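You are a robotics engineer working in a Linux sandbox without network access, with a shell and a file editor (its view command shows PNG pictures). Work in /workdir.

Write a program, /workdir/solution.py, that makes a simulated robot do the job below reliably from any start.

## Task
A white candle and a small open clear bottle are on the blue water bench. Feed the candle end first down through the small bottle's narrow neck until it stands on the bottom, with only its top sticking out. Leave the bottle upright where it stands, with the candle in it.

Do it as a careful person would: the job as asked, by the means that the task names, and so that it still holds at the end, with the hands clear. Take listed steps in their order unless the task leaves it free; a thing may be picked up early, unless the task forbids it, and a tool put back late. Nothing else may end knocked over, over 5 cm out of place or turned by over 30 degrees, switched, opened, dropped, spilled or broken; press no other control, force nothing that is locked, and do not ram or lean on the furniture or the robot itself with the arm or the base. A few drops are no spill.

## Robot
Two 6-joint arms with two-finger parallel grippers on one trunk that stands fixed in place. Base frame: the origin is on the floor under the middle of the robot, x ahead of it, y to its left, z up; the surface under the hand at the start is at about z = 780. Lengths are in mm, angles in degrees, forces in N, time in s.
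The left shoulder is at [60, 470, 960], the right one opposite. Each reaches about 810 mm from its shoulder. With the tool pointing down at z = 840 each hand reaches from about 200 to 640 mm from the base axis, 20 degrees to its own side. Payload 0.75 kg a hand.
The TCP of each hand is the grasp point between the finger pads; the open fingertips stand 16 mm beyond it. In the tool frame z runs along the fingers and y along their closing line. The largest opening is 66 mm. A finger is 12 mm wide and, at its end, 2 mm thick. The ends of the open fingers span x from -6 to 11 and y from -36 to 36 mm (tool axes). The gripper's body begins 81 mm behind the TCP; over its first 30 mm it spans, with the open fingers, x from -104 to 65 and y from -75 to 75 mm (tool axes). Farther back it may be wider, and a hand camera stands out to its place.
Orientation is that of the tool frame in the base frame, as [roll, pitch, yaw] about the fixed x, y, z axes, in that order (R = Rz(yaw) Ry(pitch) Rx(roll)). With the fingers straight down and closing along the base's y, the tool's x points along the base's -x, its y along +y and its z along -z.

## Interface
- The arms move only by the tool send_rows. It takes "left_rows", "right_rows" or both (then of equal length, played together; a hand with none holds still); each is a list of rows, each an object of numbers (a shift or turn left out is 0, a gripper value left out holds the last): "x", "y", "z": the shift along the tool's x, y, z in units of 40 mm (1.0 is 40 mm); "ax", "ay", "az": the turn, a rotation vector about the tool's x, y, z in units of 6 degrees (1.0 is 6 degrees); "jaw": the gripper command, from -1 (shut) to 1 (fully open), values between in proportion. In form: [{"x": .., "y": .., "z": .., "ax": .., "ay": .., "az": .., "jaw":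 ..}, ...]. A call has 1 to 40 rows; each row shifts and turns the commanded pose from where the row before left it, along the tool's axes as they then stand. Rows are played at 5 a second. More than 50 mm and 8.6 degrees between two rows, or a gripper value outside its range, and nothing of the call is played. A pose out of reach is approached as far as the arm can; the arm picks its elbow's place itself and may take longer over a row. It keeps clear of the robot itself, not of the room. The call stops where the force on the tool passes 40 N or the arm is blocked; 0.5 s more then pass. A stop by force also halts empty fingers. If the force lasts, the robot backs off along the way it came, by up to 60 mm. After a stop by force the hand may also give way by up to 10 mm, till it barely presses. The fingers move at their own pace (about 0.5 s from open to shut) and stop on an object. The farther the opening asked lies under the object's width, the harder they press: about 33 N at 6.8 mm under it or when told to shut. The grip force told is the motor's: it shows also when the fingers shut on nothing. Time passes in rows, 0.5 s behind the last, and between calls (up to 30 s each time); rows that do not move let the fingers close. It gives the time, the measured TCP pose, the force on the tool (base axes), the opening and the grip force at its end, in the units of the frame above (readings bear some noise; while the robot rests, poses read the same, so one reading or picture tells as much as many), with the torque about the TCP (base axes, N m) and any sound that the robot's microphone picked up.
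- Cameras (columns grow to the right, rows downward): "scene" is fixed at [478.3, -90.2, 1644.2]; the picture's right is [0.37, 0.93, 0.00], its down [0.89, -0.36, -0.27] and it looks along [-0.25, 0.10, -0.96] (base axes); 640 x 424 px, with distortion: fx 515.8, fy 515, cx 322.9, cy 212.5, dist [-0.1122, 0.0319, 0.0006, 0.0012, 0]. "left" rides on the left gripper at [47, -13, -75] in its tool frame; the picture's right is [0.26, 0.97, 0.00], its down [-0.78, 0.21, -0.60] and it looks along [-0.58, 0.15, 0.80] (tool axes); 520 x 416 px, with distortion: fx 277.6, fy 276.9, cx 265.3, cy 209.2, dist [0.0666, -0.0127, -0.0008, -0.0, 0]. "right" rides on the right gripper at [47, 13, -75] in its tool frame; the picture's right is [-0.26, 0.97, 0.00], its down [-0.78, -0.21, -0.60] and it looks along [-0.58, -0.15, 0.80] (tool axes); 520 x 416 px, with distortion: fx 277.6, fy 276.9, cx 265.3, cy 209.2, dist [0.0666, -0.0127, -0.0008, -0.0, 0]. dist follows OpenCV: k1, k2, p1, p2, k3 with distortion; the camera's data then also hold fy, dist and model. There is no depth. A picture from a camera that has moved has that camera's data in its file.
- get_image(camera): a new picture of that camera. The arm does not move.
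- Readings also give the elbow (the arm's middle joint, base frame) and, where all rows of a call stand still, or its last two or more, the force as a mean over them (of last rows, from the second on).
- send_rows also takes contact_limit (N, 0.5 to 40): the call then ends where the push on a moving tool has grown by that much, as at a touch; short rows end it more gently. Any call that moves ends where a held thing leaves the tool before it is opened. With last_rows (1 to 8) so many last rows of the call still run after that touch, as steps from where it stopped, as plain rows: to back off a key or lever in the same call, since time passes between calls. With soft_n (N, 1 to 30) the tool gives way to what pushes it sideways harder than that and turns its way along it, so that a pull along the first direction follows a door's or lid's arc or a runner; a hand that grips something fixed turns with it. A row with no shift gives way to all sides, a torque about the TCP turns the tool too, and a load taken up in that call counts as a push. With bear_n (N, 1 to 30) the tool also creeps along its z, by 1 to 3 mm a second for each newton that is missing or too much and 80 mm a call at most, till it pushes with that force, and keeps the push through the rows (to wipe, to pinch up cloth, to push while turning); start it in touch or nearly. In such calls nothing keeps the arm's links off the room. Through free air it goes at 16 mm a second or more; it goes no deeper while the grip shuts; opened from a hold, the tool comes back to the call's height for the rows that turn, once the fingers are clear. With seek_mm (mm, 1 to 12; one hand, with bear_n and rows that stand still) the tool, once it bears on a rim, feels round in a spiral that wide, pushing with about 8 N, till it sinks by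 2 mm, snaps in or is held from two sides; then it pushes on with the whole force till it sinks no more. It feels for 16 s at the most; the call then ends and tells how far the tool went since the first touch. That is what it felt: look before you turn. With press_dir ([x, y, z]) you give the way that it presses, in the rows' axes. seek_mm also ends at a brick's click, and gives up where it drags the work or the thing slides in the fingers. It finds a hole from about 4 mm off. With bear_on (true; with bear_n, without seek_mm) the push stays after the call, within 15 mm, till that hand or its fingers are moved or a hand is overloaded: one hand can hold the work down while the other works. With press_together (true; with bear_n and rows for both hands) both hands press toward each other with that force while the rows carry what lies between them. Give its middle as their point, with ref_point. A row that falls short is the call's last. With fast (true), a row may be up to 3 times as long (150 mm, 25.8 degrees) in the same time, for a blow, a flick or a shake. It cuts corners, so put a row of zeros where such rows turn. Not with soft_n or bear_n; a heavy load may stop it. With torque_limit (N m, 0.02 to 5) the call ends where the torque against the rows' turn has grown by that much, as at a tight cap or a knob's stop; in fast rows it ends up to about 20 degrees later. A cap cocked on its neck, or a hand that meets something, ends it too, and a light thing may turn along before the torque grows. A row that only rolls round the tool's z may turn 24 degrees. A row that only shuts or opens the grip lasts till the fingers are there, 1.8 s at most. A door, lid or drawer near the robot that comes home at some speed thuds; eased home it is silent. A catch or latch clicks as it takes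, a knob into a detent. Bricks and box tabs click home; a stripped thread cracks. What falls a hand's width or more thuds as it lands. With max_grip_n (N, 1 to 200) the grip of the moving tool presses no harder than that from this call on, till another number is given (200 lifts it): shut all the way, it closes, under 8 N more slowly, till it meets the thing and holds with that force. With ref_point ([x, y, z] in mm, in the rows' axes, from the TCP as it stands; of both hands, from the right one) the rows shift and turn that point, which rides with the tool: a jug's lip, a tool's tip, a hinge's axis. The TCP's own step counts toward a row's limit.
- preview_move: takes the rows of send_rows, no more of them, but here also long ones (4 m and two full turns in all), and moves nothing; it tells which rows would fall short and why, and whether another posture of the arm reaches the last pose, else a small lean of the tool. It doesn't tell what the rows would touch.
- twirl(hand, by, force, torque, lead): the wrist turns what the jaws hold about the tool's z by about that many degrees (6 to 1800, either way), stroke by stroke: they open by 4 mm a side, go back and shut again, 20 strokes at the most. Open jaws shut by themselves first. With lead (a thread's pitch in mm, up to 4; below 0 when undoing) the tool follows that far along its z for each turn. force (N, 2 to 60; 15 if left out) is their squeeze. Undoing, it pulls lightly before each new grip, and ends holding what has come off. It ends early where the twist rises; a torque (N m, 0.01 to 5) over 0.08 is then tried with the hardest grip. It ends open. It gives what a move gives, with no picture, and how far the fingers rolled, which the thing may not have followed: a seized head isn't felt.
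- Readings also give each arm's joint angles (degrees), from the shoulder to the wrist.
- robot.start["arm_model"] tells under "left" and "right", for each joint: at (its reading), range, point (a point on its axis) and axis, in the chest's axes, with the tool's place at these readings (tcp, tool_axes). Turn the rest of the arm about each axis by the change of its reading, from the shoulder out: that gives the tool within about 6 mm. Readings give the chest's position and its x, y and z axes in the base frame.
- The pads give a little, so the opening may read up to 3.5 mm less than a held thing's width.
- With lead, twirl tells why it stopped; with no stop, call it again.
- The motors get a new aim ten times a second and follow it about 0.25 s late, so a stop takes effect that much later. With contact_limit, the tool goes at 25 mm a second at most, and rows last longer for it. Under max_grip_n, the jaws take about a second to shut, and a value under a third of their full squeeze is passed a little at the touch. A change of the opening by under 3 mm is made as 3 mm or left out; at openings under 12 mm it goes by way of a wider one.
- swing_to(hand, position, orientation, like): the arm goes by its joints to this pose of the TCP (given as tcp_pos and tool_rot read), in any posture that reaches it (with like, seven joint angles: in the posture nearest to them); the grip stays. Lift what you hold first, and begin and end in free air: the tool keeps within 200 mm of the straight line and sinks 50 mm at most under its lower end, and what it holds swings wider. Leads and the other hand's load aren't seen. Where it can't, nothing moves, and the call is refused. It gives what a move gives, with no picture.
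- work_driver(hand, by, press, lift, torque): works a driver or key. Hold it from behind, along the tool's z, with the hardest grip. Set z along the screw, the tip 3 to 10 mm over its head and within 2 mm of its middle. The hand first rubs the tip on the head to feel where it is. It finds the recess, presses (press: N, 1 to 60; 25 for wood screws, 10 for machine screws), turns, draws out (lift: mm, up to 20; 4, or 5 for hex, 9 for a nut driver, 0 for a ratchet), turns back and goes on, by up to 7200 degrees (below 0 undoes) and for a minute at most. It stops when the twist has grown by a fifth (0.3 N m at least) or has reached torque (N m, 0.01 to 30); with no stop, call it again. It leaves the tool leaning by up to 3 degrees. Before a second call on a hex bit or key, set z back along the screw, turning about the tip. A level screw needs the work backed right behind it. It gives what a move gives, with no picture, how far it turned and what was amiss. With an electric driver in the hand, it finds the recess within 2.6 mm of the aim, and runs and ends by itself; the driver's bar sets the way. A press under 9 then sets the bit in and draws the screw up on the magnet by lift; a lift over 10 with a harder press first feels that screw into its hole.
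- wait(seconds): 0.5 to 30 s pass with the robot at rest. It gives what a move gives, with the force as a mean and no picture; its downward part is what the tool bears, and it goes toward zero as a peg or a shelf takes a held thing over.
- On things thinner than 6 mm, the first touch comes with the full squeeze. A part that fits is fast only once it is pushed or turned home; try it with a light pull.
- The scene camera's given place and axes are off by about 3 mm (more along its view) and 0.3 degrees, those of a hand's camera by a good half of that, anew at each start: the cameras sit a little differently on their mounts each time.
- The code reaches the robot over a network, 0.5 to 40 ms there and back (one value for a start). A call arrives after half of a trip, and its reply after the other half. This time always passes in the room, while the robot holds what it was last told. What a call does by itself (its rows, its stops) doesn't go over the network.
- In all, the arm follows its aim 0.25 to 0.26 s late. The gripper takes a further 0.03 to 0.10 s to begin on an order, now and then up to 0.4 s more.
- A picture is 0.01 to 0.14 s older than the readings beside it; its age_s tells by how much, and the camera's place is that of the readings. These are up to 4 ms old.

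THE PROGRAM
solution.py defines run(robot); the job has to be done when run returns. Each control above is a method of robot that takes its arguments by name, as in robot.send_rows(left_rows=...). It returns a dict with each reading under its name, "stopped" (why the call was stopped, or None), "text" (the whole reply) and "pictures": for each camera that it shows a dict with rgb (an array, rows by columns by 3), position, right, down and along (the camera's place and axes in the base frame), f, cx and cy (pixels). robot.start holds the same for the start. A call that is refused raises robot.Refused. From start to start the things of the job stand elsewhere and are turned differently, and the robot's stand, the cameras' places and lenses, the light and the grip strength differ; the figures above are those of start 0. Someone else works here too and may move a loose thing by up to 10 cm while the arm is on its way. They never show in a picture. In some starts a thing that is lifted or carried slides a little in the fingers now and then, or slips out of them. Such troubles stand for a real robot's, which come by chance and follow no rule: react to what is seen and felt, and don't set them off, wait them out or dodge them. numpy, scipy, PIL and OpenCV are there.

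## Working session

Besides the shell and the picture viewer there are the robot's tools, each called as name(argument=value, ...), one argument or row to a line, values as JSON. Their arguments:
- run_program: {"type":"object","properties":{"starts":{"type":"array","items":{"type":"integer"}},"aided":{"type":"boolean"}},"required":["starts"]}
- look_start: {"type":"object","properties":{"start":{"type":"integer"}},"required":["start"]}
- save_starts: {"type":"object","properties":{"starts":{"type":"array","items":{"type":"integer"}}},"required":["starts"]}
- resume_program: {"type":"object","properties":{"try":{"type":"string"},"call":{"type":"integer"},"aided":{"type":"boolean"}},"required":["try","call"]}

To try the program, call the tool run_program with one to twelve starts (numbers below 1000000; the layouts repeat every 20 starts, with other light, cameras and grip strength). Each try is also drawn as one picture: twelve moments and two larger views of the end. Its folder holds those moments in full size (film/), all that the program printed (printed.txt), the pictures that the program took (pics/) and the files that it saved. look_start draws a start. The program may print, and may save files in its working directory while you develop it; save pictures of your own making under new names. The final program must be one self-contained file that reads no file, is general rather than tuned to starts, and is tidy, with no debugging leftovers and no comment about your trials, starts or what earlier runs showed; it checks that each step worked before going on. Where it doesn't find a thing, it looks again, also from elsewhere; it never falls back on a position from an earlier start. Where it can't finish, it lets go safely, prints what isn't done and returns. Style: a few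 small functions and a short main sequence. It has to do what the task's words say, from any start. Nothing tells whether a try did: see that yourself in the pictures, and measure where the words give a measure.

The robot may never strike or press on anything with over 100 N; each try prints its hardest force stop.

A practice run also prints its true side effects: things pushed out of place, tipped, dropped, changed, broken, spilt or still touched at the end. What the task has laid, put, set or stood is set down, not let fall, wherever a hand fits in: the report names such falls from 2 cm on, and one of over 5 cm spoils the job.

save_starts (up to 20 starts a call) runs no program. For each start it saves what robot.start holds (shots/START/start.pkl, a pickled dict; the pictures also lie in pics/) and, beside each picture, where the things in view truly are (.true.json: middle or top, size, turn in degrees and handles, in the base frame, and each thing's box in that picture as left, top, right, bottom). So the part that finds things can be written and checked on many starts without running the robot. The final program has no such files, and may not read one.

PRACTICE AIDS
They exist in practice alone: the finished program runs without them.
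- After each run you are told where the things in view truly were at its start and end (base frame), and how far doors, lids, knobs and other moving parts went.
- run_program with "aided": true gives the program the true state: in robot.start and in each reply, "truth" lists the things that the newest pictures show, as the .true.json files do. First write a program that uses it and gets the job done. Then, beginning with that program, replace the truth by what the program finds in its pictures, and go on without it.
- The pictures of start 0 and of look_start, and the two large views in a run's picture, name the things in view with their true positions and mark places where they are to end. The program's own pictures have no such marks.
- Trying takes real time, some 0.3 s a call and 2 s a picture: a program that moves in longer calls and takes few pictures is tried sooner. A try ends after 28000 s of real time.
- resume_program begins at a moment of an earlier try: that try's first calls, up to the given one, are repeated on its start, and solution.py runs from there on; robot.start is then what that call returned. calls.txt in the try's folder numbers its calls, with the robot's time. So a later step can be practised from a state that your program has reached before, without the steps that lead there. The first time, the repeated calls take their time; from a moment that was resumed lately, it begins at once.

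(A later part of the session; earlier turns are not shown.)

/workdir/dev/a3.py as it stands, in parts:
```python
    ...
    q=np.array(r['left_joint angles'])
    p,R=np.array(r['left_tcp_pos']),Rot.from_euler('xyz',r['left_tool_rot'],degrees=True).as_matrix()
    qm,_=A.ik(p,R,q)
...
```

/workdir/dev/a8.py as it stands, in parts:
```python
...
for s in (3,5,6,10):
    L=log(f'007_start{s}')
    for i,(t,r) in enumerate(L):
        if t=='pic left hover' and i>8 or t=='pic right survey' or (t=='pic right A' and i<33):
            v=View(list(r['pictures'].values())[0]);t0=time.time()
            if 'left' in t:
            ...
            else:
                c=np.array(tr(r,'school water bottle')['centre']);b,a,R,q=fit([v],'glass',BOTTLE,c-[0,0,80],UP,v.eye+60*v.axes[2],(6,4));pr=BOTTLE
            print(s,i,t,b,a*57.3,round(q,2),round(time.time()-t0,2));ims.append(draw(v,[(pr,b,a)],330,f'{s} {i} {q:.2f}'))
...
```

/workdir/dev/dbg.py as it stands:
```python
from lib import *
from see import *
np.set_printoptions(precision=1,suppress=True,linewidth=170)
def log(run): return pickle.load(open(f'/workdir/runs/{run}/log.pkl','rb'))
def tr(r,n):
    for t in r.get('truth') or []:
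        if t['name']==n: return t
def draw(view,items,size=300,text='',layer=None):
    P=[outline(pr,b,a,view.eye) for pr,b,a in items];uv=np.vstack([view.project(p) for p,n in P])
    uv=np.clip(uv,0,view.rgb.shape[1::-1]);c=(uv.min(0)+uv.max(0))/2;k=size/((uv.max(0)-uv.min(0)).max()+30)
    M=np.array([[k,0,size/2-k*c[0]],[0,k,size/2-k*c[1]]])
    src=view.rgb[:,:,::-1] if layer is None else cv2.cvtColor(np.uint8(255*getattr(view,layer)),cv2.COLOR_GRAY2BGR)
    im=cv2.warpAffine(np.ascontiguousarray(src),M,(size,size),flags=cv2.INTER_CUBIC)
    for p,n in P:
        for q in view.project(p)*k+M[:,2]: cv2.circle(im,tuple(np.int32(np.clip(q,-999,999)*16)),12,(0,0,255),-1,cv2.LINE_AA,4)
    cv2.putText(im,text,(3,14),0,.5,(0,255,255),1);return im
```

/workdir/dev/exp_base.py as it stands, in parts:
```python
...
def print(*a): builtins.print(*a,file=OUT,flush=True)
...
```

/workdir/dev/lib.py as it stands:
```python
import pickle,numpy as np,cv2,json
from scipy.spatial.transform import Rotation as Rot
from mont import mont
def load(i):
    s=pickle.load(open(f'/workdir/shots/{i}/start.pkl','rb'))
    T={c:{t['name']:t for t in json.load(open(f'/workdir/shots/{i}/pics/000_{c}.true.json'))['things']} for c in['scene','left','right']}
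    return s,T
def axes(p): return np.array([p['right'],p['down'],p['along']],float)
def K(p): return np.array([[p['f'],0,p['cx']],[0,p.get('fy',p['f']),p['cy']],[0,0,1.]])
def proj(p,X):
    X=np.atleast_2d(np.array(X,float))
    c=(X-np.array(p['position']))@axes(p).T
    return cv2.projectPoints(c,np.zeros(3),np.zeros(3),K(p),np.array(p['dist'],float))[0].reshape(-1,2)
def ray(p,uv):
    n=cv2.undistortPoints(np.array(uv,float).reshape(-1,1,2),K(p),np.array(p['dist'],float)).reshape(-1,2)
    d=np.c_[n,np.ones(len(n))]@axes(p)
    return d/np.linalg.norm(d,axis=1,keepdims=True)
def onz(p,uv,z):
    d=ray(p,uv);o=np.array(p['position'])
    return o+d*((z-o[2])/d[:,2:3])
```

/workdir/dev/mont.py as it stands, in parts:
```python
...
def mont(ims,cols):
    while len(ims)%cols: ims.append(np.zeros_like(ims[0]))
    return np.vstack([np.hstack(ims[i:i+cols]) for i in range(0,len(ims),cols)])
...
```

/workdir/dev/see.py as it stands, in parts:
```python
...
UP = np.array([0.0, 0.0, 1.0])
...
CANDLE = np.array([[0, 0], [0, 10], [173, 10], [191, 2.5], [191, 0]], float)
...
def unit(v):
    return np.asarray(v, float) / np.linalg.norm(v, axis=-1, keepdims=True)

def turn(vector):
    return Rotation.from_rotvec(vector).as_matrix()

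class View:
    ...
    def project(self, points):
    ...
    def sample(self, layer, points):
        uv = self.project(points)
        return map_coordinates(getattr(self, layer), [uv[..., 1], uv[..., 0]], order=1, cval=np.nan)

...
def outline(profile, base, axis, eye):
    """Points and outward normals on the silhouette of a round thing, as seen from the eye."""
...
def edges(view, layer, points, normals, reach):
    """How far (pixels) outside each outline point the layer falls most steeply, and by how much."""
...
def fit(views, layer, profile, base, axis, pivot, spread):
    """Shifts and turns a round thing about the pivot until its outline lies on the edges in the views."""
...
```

View /workdir/dev/v.png

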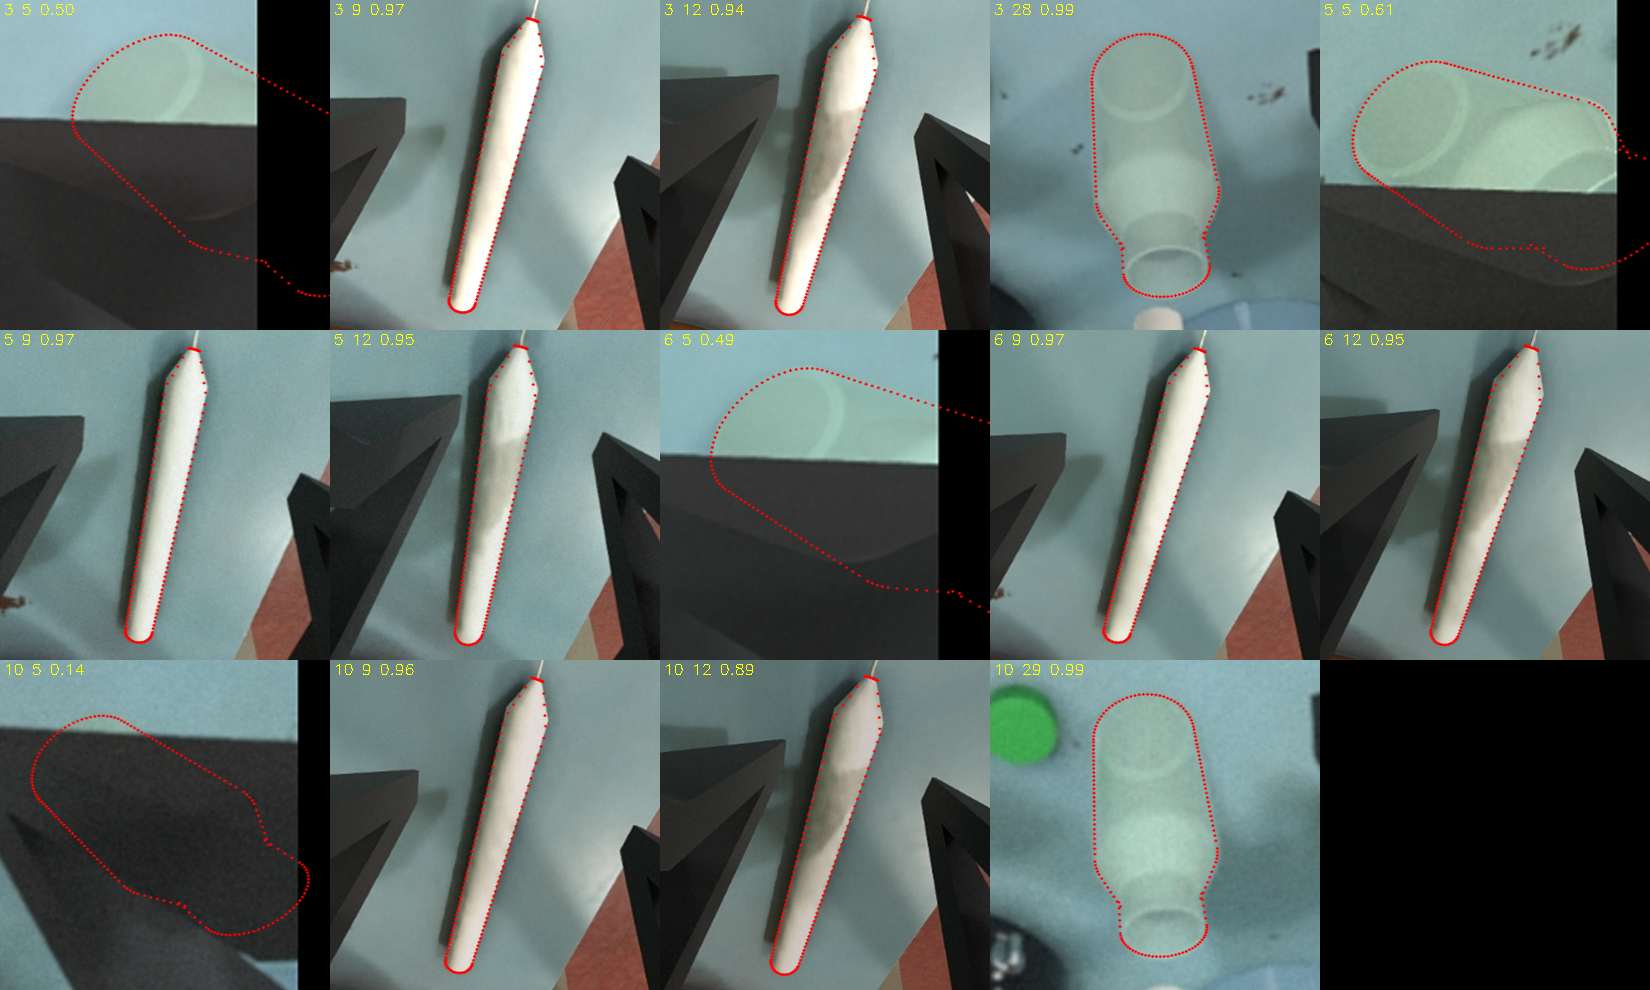

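```bash
cd /workdir; cat > dev/a9.py <<'E'
from dbg import *
from scipy.optimize import least_squares
from scipy.spatial import cKDTree
import scipy.sparse as sp
np.set_printoptions(precision=2)
def calib(items,layer,mk,p0):
    for rnd in range(2):
        D=[]
        for v,b0,a0 in items:
            piv=v.eye+60*v.axes[2];b,a,R,q=fit([v],layer,mk(p0),b0,a0,piv,(6,4))
            if q<.75: continue
            P,N=outline(mk(p0),b,a,v.eye);g,st,px=edges(v,layer,P,N,3);ok=st>.25
            D.append((v,b0,a0,piv,(P+N*(g*px)[:,None])[ok],np.r_[b-piv-R@(b0-piv),Rotation.from_matrix(R).as_rotvec()]))
        n=len(p0)
        def res(z):
            out=[]
            for k,(v,b0,a0,piv,M,_) in enumerate(D):
                x=z[n+6*k:n+6*k+6];R=turn(x[3:]);b=R@(b0-piv)+piv+x[:3];a=R@a0
                pr=mk(z[:n]);rays=unit(M-v.eye)
                s=np.concatenate([np.linspace(pr[i,0],pr[i+1,0],max(2,int((pr0[i+1,0]-pr0[i,0])/1.5))) for i in range(1,len(pr)-2)]);r=np.interp(s,pr[1:-1,0],pr[1:-1,1])
                C=b+s[:,None]*a
                t=((C-v.eye)@a)[None,:]/(rays@a)[:,None];X=v.eye+rays[:,None]*t[...,None];d=X-C;dn=np.linalg.norm(d,axis=2)
                e=d/dn[...,None];nn=np.cross(rays[:,None],np.cross(a,e));w=np.abs((unit(nn)*e).sum(2))
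                k0=(dn-r).argmin(1);I=np.arange(len(M));gap=((dn-r)*w)[I,k0]/np.abs(t[I,k0])*v.focal[0]
                out+= [gap/np.sqrt(1+gap**2)/1.0,x/np.r_[5,5,5,.06,.06,.06]]
            return np.concatenate(out)
        pr0=mk(p0);z0=np.concatenate([p0]+[d[5] for d in D]);S=sp.lil_matrix((len(res(z0)),len(z0)));i=0
        for k,d in enumerate(D):
            m=len(d[4])+6;S[i:i+m,:n]=1;S[i:i+m,n+6*k:n+6*k+6]=1;i+=m
        r=least_squares(res,z0,jac_sparsity=S,x_scale='jac',max_nfev=25,diff_step=None);p0=r.x[:n];X=r.x[n:].reshape(-1,6)*[1,1,1,57.3,57.3,57.3]
        print(layer,len(D),p0,'rms',np.sqrt(np.mean(r.fun**2)),'mean',X.mean(0),'sd',X.std(0))
    return p0
Cs,Bs=[],[]
for s in (1,3,5,6,7,8,9,10,12,13,16,19):
    L=log(f'007_start{s}')
    for i,(t,r) in enumerate(L):
        if t=='pic left hover' and 8<i<14 and s not in(12,16): Cs.append((View(r['pictures']['left']),np.array(tr(r,'candle')['centre'])+[0,100,0],np.array([0,-1.,0])))
        if t in('pic right A','pic right B') and sum(x[0] in('pic right A','pic right B') for x in L[:i])<2: Bs.append((View(r['pictures']['right']),np.array(tr(r,'school water bottle')['centre'])-[0,0,80],UP))
calib(Bs,'glass',lambda p:np.array([[0,0],[0,p[0]],[p[1],p[0]],[p[2],p[3]],[160,p[3]],[160,0]]),np.array([33,110,138,21.]))
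p=calib(Cs,'wax',lambda p:np.array([[0,0],[0,p[0]],[p[1],p[0]],[191,p[2]],[191,0]]),np.array([10,173,2.5]))
pr=np.array([[0,0],[0,p[0]],[p[1],p[0]],[191,p[2]],[191,0]])
for v,b0,a0 in Cs[1::4]:
    b,a,R,q=fit([v],'wax',pr,b0,a0,v.eye+60*v.axes[2],(6,4));s=np.arange(188,206,1.)
    side=unit(np.cross(a,v.eye-b));print(np.round(np.nanmax([v.sample('wax',b+s[:,None]*a+k*side) for k in(-1,-.5,0,.5,1)],0),1))
E
time python3 dev/a9.py
```

```text
glass 18 [ 32.56 110.11 137.91  19.98] rms 0.33470607310241635 mean [ 0.69 -1.67 -3.97  1.13  1.37 -0.73] sd [2.69 2.63 2.95 1.94 1.77 2.71]
glass 18 [ 32.57 110.1  137.9   19.98] rms 0.3318630752808987 mean [ 0.66 -1.67 -4.01  1.13  1.37 -0.74] sd [2.69 2.64 2.95 1.93 1.76 2.71]
wax 20 [ 10.14 173.41   3.92] rms 0.36537078250484883 mean [ 0.74 -9.62  1.31  2.48 -0.63 -0.86] sd [1.12 4.74 2.91 1.88 0.92 3.55]
wax 20 [ 10.18 173.75   5.9 ] rms 0.3650174956509479 mean [ 0.73 -8.73  0.83  2.46 -0.62 -0.86] sd [1.12 4.59 2.69 1.84 0.92 3.55]
[1.  1.  1.  1.  1.  1.  1.  1.  0.9 0.8 0.8 0.8 0.9 0.9 0.9 0.6 0.1 0. ]
[1.  1.  1.  0.9 0.9 0.9 1.  0.9 0.9 0.8 0.8 0.8 0.8 0.8 0.8 0.8 0.4 0. ]
[1.  1.  1.  1.  1.  1.  1.  0.9 0.9 0.9 0.8 0.8 0.8 0.8 0.8 0.8 0.4 0.1]
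[0.9 0.9 0.9 0.9 0.9 0.9 0.9 0.9 0.9 0.8 0.8 0.8 0.8 0.8 0.8 0.8 0.6 0.1]
[0.9 0.9 0.9 0.9 0.9 0.9 0.9 0.9 0.9 0.7 0.8 0.9 0.8 0.8 0.9 0.8 0.8 0.1]
real	0m28.715s
user	0m27.397s
sys	0m0.335s
```

```bash
cd /workdir; sed -i 's/^BOTTLE = .*/BOTTLE = np.array([[0, 0], [0, 32.6], [110, 32.6], [138, 20], [160, 20], [160, 0]])/; s/^CANDLE = .*/CANDLE = np.array([[0, 0], [0, 10], [171, 10], [189, 2.5], [189, 0]])/' dev/see.py; cat > dev/a10.py <<'E'
from dbg import *
ims=[]
for s in (3,7,9):
    L=log(f'007_start{s}');r=L[12][1];v=View(r['pictures']['left'])
    b,a,R,q=fit([v],'wax',CANDLE,np.array(tr(r,'candle')['centre'])+[0,100,0],np.array([0,-1.,0]),v.eye+60*v.axes[2],(6,4))
    side=unit(np.cross(a,v.eye-b));S,T=np.meshgrid(np.arange(155,210,.1),np.arange(-15,15,.1))
    uv=v.project(b+S[...,None]*a+T[...,None]*side).astype(np.float32);im=cv2.remap(np.ascontiguousarray(v.rgb[:,:,::-1]),uv[...,0],uv[...,1],cv2.INTER_CUBIC)
    for k in range(160,210,10): cv2.line(im,((k-155)*10,0),((k-155)*10,300),(0,0,255));cv2.putText(im,str(k),((k-155)*10,12),0,.5,(0,255,255))
    for k in (-10,0,10): cv2.line(im,(0,150+10*k),(550,150+10*k),(0,0,255))
    ims.append(im)
cv2.imwrite('dev/v.png',mont(ims,3))
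for s in (1,3,5,6,7,8,9,10,12,13,16,19):
    L=log(f'007_start{s}');print('start',s);last=None
    for i,(t,r) in enumerate(L):
        if 'left_tcp_pos' in r: last=r
        if t.startswith('pic left') and t.split()[2] in('hover','down','shut','held','in') and last['left_tcp_pos'][2]!=0:
            p=np.array(last['left_tcp_pos']);R=Rotation.from_euler('xyz',last['left_tool_rot'],degrees=True).as_matrix();v=View(r['pictures']['left']);k=t.split()[2]
            if k=='hover':
                if p[2]<840: b,a,_,q=fit([v],'wax',CANDLE,np.array(tr(r,'candle')['centre'])+[0,100,0],np.array([0,-1.,0]),p,(6,4))
                continue
            if k in('held','in'): b,a=p+R@bt,R@at
            if last['left_gripper_width']<10: continue
            b,a,_,q=fit([v],'wax',CANDLE,b,a,p,(3,2));bt,at=R.T@(b-p),R.T@a;g=bt-at*bt[0]/at[0]
            if s in(3,5,6,19) or k=='shut' or (k=='held' and p[2]>1140): print(f'   {k:5s} hold at {-bt[0]/at[0]:.1f} y {g[1]:.1f} depth {g[2]:.1f} tilt {at[1:]*57.3} q {q:.2f} w',last['left_gripper_width'],last['left_grasp_force'])
E
python3 dev/a10.py
```

```text
start 1
   shut  hold at 170.4 y -1.3 depth 6.7 tilt [-1.   2.4] q 0.84 w 19.4 22.9
   held  hold at 170.7 y -1.6 depth 10.1 tilt [-0.7  2.7] q 0.83 w 19.4 22.5
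start 3
   down  hold at 160.7 y -1.7 depth 7.5 tilt [-0.7  1. ] q 0.89 w 50.6 2.0
   shut  hold at 163.2 y -0.7 depth 8.2 tilt [0.8 1.5] q 0.83 w 19.4 25.5
   held  hold at 164.1 y -0.6 depth 10.6 tilt [0.5 2.1] q 0.68 w 19.4 25.3
   held  hold at 162.7 y -0.6 depth 8.6 tilt [0.7 1.8] q 0.85 w 19.4 25.1
   held  hold at 162.7 y -1.1 depth 8.4 tilt [0.6 1.6] q 0.86 w 19.4 25.2
   in    hold at 162.5 y -0.9 depth 8.5 tilt [0.4 0.9] q 0.82 w 19.4 25.1
   in    hold at 162.9 y -0.3 depth 10.0 tilt [0.6 1. ] q 0.51 w 19.4 25.0
   in    hold at 164.2 y 0.8 depth 14.2 tilt [1.2 2.7] q 0.29 w 19.4 24.4
start 5
   down  hold at 164.4 y -3.5 depth 9.4 tilt [-2.   5.9] q 0.87 w 49.5 0.1
   shut  hold at 167.9 y 3.6 depth 20.3 tilt [-0.4  6.7] q 0.49 w 19.4 32.6
start 6
   down  hold at 160.5 y -1.3 depth 6.4 tilt [1.4 1.9] q 0.92 w 51.0 2.3
   shut  hold at 162.8 y -0.2 depth 7.9 tilt [2.8 2.2] q 0.77 w 19.9 19.8
start 7
   shut  hold at 175.3 y 0.5 depth 6.8 tilt [0.2 4.7] q 0.84 w 19.4 33.3
   held  hold at 175.9 y -0.3 depth 8.2 tilt [-0.1  5.1] q 0.73 w 19.4 33.4
start 8
   shut  hold at 160.6 y -0.1 depth 8.1 tilt [1.8 6.7] q 0.78 w 19.4 32.9
   held  hold at 160.8 y -0.8 depth 7.7 tilt [0.4 5.4] q 0.83 w 19.0 33.5
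start 9
   shut  hold at 162.1 y -1.1 depth 5.8 tilt [2.1 4. ] q 0.79 w 19.6 27.3
   held  hold at 158.8 y -1.3 depth 5.9 tilt [ 0.4 -0. ] q 0.73 w 16.9 26.5
start 10
   shut  hold at 160.2 y 2.0 depth 10.4 tilt [1.  4.2] q 0.68 w 19.4 23.8
   held  hold at 159.5 y 0.7 depth 6.4 tilt [0.2 2.3] q 0.79 w 19.4 23.6
start 12
   shut  hold at 100.0 y 0.5 depth 9.3 tilt [0.7 3.3] q 0.86 w 19.2 33.1
   shut  hold at 164.6 y 1.3 depth 11.9 tilt [0.4 4.4] q 0.77 w 19.2 32.9
   held  hold at 165.6 y 0.8 depth 13.8 tilt [0.2 4.3] q 0.81 w 19.2 33.3
start 13
   shut  hold at 152.8 y 0.7 depth 5.7 tilt [-0.5  0.2] q 0.85 w 19.4 22.9
   held  hold at 152.9 y 1.2 depth 8.1 tilt [-0.6  0.8] q 0.80 w 19.4 23.0
start 16
   shut  hold at 91.4 y -2.3 depth 2.9 tilt [-0.4  2.9] q 0.80 w 19.2 32.9
   shut  hold at 157.9 y -1.6 depth 3.1 tilt [-1.   2.4] q 0.83 w 19.2 32.7
   held  hold at 152.4 y -1.9 depth 4.0 tilt [-0.7  2.6] q 0.76 w 19.2 32.7
start 19
   down  hold at 166.7 y 0.1 depth 8.9 tilt [5.  6.5] q 0.85 w 49.2 0.1
   shut  hold at 168.1 y 3.1 depth 11.3 tilt [2.7 7.8] q 0.75 w 19.5 33.7
```

View /workdir/dev/v.png

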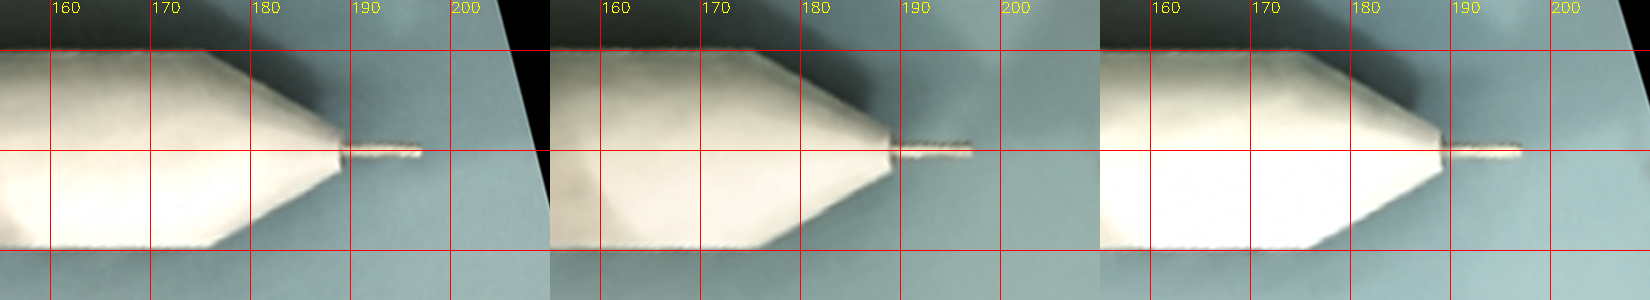

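```bash
cd /workdir; sed -i 's/^CANDLE = .*/CANDLE = np.array([[0, 0], [0, 10.0], [178, 10.0], [192, 2.0], [192, 0]])/' dev/see.py; cat > dev/a11.py <<'E'
from dbg import *
for s in (1,3,7,8,9,10,12,13,16):
    L=log(f'007_start{s}');prev=None;o=f'{s}: ';tcp=None
    for i,(t,r) in enumerate(L):
        tcp=r.get('left_tcp_pos',tcp)
        b=tr(r,'school water bottle')
        if b:
            k=(b['centre'][:2],b['yaw'],b['tilt'])
            if prev and k!=prev: o+=f"[{i} {t[:6]} z{tcp[2]:.0f} d{np.subtract(k[0],first[0]).astype(int)} y{k[1]-first[1]:.0f} t{k[2]}] "
            if not prev: first=k
            prev=k
    print(o[:420])
L=log('007_start3');ims=[]
for i,(t,r) in enumerate(L):
    if t in('pic scene survey','pic right A','pic right B') and len(ims)<3:
        im=np.zeros((424,640,3),np.uint8);a=np.array(list(r['pictures'].values())[0]['rgb'])[:,:,::-1];im[:a.shape[0],:a.shape[1]]=a;cv2.putText(im,str(i),(5,20),0,.7,(0,255,255),2);ims.append(im[:,:640 if 'scene' in t else 520])
cv2.imwrite('dev/v.png',np.hstack(ims))
E
python3 dev/a11.py
```

```text
1: [32 above z1134 d[1 0] y0 t1] [33 above z1134 d[4 3] y0 t3] [35 obs z1133 d[5 5] y0 t5] [37 in z1106 d[ 5 14] y0 t10] [40 in z1042 d[-1 17] y-17 t9] [43 in z1042 d[-2 19] y-17 t11] [48 seat z1044 d[-3 25] y-12 t12] [49 jaw z1044 d[ 12 -11] y-25 t21] [50 out z1050 d[ 75 -69] y-107 t91] 
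3: [42 in z967 d[-1  0] y0 t1] [47 seat z962 d[ 0 -1] y-2 t0] 
7: [43 in z973 d[-3  1] y0 t0] 
8: [42 in z946 d[12 22] y-161 t4] [45 obs z945 d[13 21] y-161 t3] [47 seat z946 d[14 20] y-161 t3] [48 jaw z944 d[10 20] y-161 t3] [49 out z939 d[ 8 44] y-163 t15] [50 out z1015 d[11 22] y-163 t0] [52 pic sc z1015 d[11 23] y-163 t0] 
9: [36 in z1111 d[-1 -3] y0 t2] [39 in z1001 d[0 0] y0 t0] [42 in z965 d[1 1] y0 t1] [47 seat z958 d[ 2 -1] y2 t1] [48 jaw z955 d[ 1 -1] y2 t0] 
10: 
12: 
13: [40 in z1020 d[ 6 -7] y0 t0] [43 in z966 d[  9 -11] y-2 t0] [48 seat z952 d[  9 -12] y-2 t0] [49 jaw z952 d[ 10 -12] y-2 t0] 
16: [30 815 z815 d[ 0 -4] y0 t3] [31 touch z795 d[ 0 -8] y-1 t0] [52 in z1096 d[  0 -10] y-1 t1] [55 in z1016 d[ 1 -9] y-1 t1] [58 in z966 d[ 2 -8] y-1 t2] [61 obs z965 d[ 2 -8] y-1 t1] [63 seat z951 d[ 1 -8] y-1 t1] [64 jaw z951 d[ 0 -9] y-1 t0] 
```

View /workdir/dev/v.png

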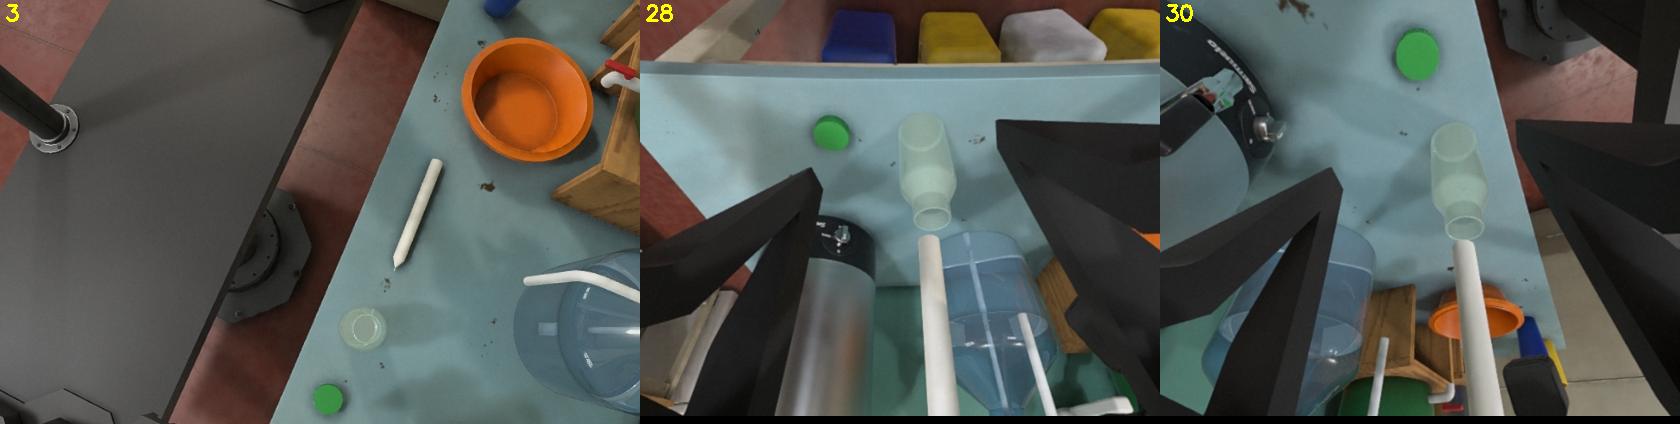

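```bash
cd /workdir; ls; ls dev runs; cat dev/exp_base.py; cat dev/e5.py
```

```text
dev
pics
runs
shots
solution.py
start0
dev:
a1.py
a10.py
a11.py
a2.py
a3.py
a4.py
a5.py
a6.py
a7.py
a8.py
a9.py
dbg.py
e1.py
e2.py
e3.py
e4.py
e5.py
exp_base.py
kin.py
lib.py
m0.png
m1.png
m2.png
m3.png
mont.py
see.py
show.py
v.png
v2.png
z.png
z.py
z2.png

runs:
002_start4
003_start0
004_start2
005_start2
006_start2
006_start23
006_start47
007_start1
007_start10
007_start12
007_start13
007_start16
007_start19
007_start3
007_start5
007_start6
007_start7
007_start8
007_start9
import pickle,os
import numpy as np
from scipy.spatial.transform import Rotation as Rot
np.set_printoptions(precision=1,suppress=True,linewidth=170)
LOG=[]
OUT=open('out.txt','w')
import builtins
def print(*a): builtins.print(*a,file=OUT,flush=True)
UP=np.array([0,0,1.])
JOINTS=[0,1,3,4,5,6]
PLAY=np.radians([0.1,1.1,0.38,0.1,0.14,0.1])
def unit(v): v=np.asarray(v,float);return v/np.linalg.norm(v)
def frame(z,x):
    z=unit(z);x=unit(np.asarray(x,float)-z*np.dot(x,z));return np.c_[x,np.cross(z,x),z]
def turn(v): return Rot.from_rotvec(v).as_matrix()
def rotvec(R): return Rot.from_matrix(R).as_rotvec()
def heading(deg): return np.array([np.cos(np.radians(deg)),np.sin(np.radians(deg)),0])
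class Arm:
    def __init__(s,robot,name):
        s.robot,s.name=robot,name;st=robot.start;m=st['arm_model'][name];chest=np.array(st['chest position'])
        s.zero=np.radians(m['at'])[JOINTS];s.lo,s.hi=np.radians(m['range'])[JOINTS].T
        s.points=np.array(m['point'])[JOINTS]+chest;s.axes=np.array([unit(a) for a in np.array(m['axis'])[JOINTS]])
        s.tcp0=np.array(m['tcp'])+chest;s.R0=Rot.from_matrix(np.array(m['tool_axes']).T).as_matrix()
        s.lag=np.zeros(6);s.ramp=1;s.read(st)
    def read(s,r):
        s.q=np.radians(r[s.name+'_joint angles'])[JOINTS];s.pos=np.array(r[s.name+'_tcp_pos'],float)
        s.rot=Rot.from_euler('xyz',r[s.name+'_tool_rot'],degrees=True).as_matrix();s.width=r[s.name+'_gripper_width'];s.r=r
    def chain(s,q):
        R,t,P,A=np.eye(3),np.zeros(3),[],[]
        for p,a,r in zip(s.points,s.axes,turn(s.axes*(q-s.zero)[:,None])):
            P.append(R@p+t);A.append(R@a);t=t+R@(p-r@p);R=R@r
        return R@s.tcp0+t,R@s.R0,np.array(P),np.array(A)
    def solve(s,pos,rot,q):
        for _ in range(40):
            p,R,P,A=s.chain(q);e=np.r_[pos-p,200*rotvec(rot@R.T)]
            if np.linalg.norm(e)<0.05: return q
            J=np.c_[np.cross(A,p-P),200*A].T
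            d=np.linalg.solve(J.T@J+25*np.eye(6),J.T@e)
            q=np.clip(q+d*min(1,0.3/np.abs(d).max()),s.lo+.05,s.hi-.05)
        return None
    def path(s,q,pos,rot,step=25):
        p,R=s.chain(q)[:2];v=rotvec(R.T@rot)
        n=int(np.ceil(max(np.linalg.norm(pos-p)/step,np.degrees(np.linalg.norm(v))/6,1)));out=[]
        for k in np.arange(1,n+1)/n:
            q=s.solve(p+(pos-p)*k,R@turn(v*k),q)
            if q is None: return None
            out.append(q)
        return out
    def follow(s,path,tag='',**kw):
        at=s.q.copy();aims=[at+s.lag]
        for q in path:
            moves=np.abs(q-at)>np.radians(0.08)
            lag=np.where(moves,np.sign(q-at)*PLAY,s.lag)
            if len(aims)==1: aims+=[at+s.lag+(lag-s.lag)*(k+1)/s.ramp for k in range(s.ramp)]
            s.lag=lag;at=np.where(moves,q,at);aims.append(at+s.lag)
        poses=[s.chain(a)[:2] for a in aims];rows=[]
        for (p,R),(p1,R1) in zip(poses,poses[1:]):
            v=rotvec(R.T@R1);n=int(max(np.linalg.norm(p1-p)/48,np.degrees(np.linalg.norm(v))/8.3))+1
            for k in range(n):
                d=(R@turn(v*k/n)).T@(p1-p)/n/40
                rows.append(dict(zip(('x','y','z','ax','ay','az'),map(float,np.r_[d,np.degrees(v)/n/6]))))
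        rows.append({'x':0.0})
        for i in range(0,len(rows),40):
            r=s.robot.send_rows(**{s.name+'_rows':rows[i:i+40]},**kw);LOG.append((tag,r));s.read(r)
            if r['stopped']: print('STOP',r['stopped']);break
    def move(s,pos,rot=None,tag='',step=25,tries=3,tol=2.2,**kw):
        pos=np.array(pos,float);rot=s.rot if rot is None else rot;errs=[]
        for _ in range(tries):
            path=s.path(s.q,pos,rot,step)
            if path is None: print('UNREACH',tag,pos);return False
            s.follow(path,tag,**kw);errs.append(s.pos-pos)
            if np.linalg.norm(s.pos-pos)<tol or s.r['stopped']: break
        print(len(LOG)-1,tag,s.name,'t',s.r['t'],pos,'errs',*errs,'rot',np.degrees(rotvec(s.rot@rot.T)),'F',s.r[s.name+'_wrist_force'],'w',s.width,'q',np.degrees(s.q))
        return True
    def jaw(s,w,**kw):
        r=s.robot.send_rows(**{s.name+'_rows':[{'jaw':w/33-1}]},**kw);LOG.append(('jaw',r));s.read(r);print(len(LOG)-1,'jaw',s.width,r[s.name+'_grasp_force'],s.pos,r['stopped'])
def pic(robot,c,tag=''):
    r=robot.get_image(camera=c);LOG.append(('pic '+c+' '+tag,r));print(len(LOG)-1,'pic',c,tag,[ (t['name'],t['centre'],t['yaw'],t['tilt']) for t in r.get('truth',[]) if t['name'] in('candle','school water bottle')]);return r
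def truth(name):
    for tag,r in LOG[::-1]:
        for t in r.get('truth') or []:
            if t['name']==name: return t
def run(robot):
    LOG.append(('start',robot.start))
    try: main(robot,Arm(robot,'left'),Arm(robot,'right'))
    finally: pickle.dump([(t,dict(r)) for t,r in LOG],open('log.pkl','wb'))
def main(robot,L,R):
    C=lambda:np.array(truth('candle')['centre']);Bo=lambda:np.array(truth('school water bottle')['centre'])
    def obs(a,dist=170,z=1060,tilt=10):
        u=heading(a);zt=u*np.sin(np.radians(tilt))-UP*np.cos(np.radians(tilt))
        R.move(np.r_[Bo()[:2],z]-dist*u,frame(zt,-u),'obs',tries=1)
    G=frame(-UP,[0,-1,0])
    L.move([260,330,1080],G,'park',tries=1);R.move([250,-330,1080],tag='park',tries=1)
    pic(robot,'scene','survey');pic(robot,'left','survey');pic(robot,'right','survey')
    def grasp(off):
        for z in (960,880,830):
            g=C()+[0,off,0];L.move([g[0],g[1]+(30 if z>900 else 0),z],G,str(z),tries=1);pic(robot,'left',f'hover')
            if z==880: L.jaw(50)
        g=C()+[0,off,0]
        L.move([g[0],g[1],815],G,'815')
        L.move([L.pos[0],L.pos[1],786],G,'touch',tries=1,step=5)
        pic(robot,'left','down');L.jaw(0);pic(robot,'left','shut');return g
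    if C()[1]-70-Bo()[1]<115:
        grasp(0);L.move(L.pos+[0,0,25],G,'lift',tries=1);L.move(L.pos+[0,50,0],G,'shift',tries=1);L.move(np.r_[L.pos[:2],790],G,'lay',tries=1,step=5);L.jaw(50);L.move(L.pos+[0,0,100],G,'up',tries=1)
    g=grasp(-70)
    if L.width<10: return
    az=np.degrees(np.arctan2(Bo()[1]-470,Bo()[0]-60))-22;H=frame(heading(az),UP)
    L.move([g[0]-10,g[1]+20,900],G,'lift',tries=1);pic(robot,'left','held')
    if L.width<10: pic(robot,'scene','lost');return
    L.move([g[0]-10,g[1]+30,1040],H,'turn',tries=1);pic(robot,'left','held')
    if L.width<10: pic(robot,'scene','lost');return
    L.move([g[0],g[1],1145],H,'up',tries=1);pic(robot,'scene','up')
    obs(15)
    L.move(np.r_[Bo()[:2],1145],H,'above');pic(robot,'left','held')
    if L.width<10: pic(robot,'scene','lost');return
    pic(robot,'right','A');obs(80);pic(robot,'right','B')
    d=C()-L.pos-6*H[:,2]
    L.move(np.r_[Bo()[:2],1130]-(6*H[:,2]+d*1.7)*[1,1,0],H,'above')
    pic(robot,'right','B');obs(15);pic(robot,'right','A')
    for z in (1090,1020,966):
        d=C()-L.pos-6*H[:,2]
        L.move(np.r_[Bo()[:2],z]-(6*H[:,2]+d*(0.5+1.2*(z-966)/165))*[1,1,0],H,'in',step=8,tries=1)
        pic(robot,'right','A');pic(robot,'left','in')
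    obs(80);pic(robot,'right','B')
    L.move(L.pos-[0,0,14],H,'seat',step=4,tries=1)
    L.jaw(40);L.move(L.pos-50*H[:,2]+[0,0,10],H,'out',tries=1);L.move(L.pos+[0,0,100],H,'out',tries=1);pic(robot,'right','end');pic(robot,'scene','end')
```

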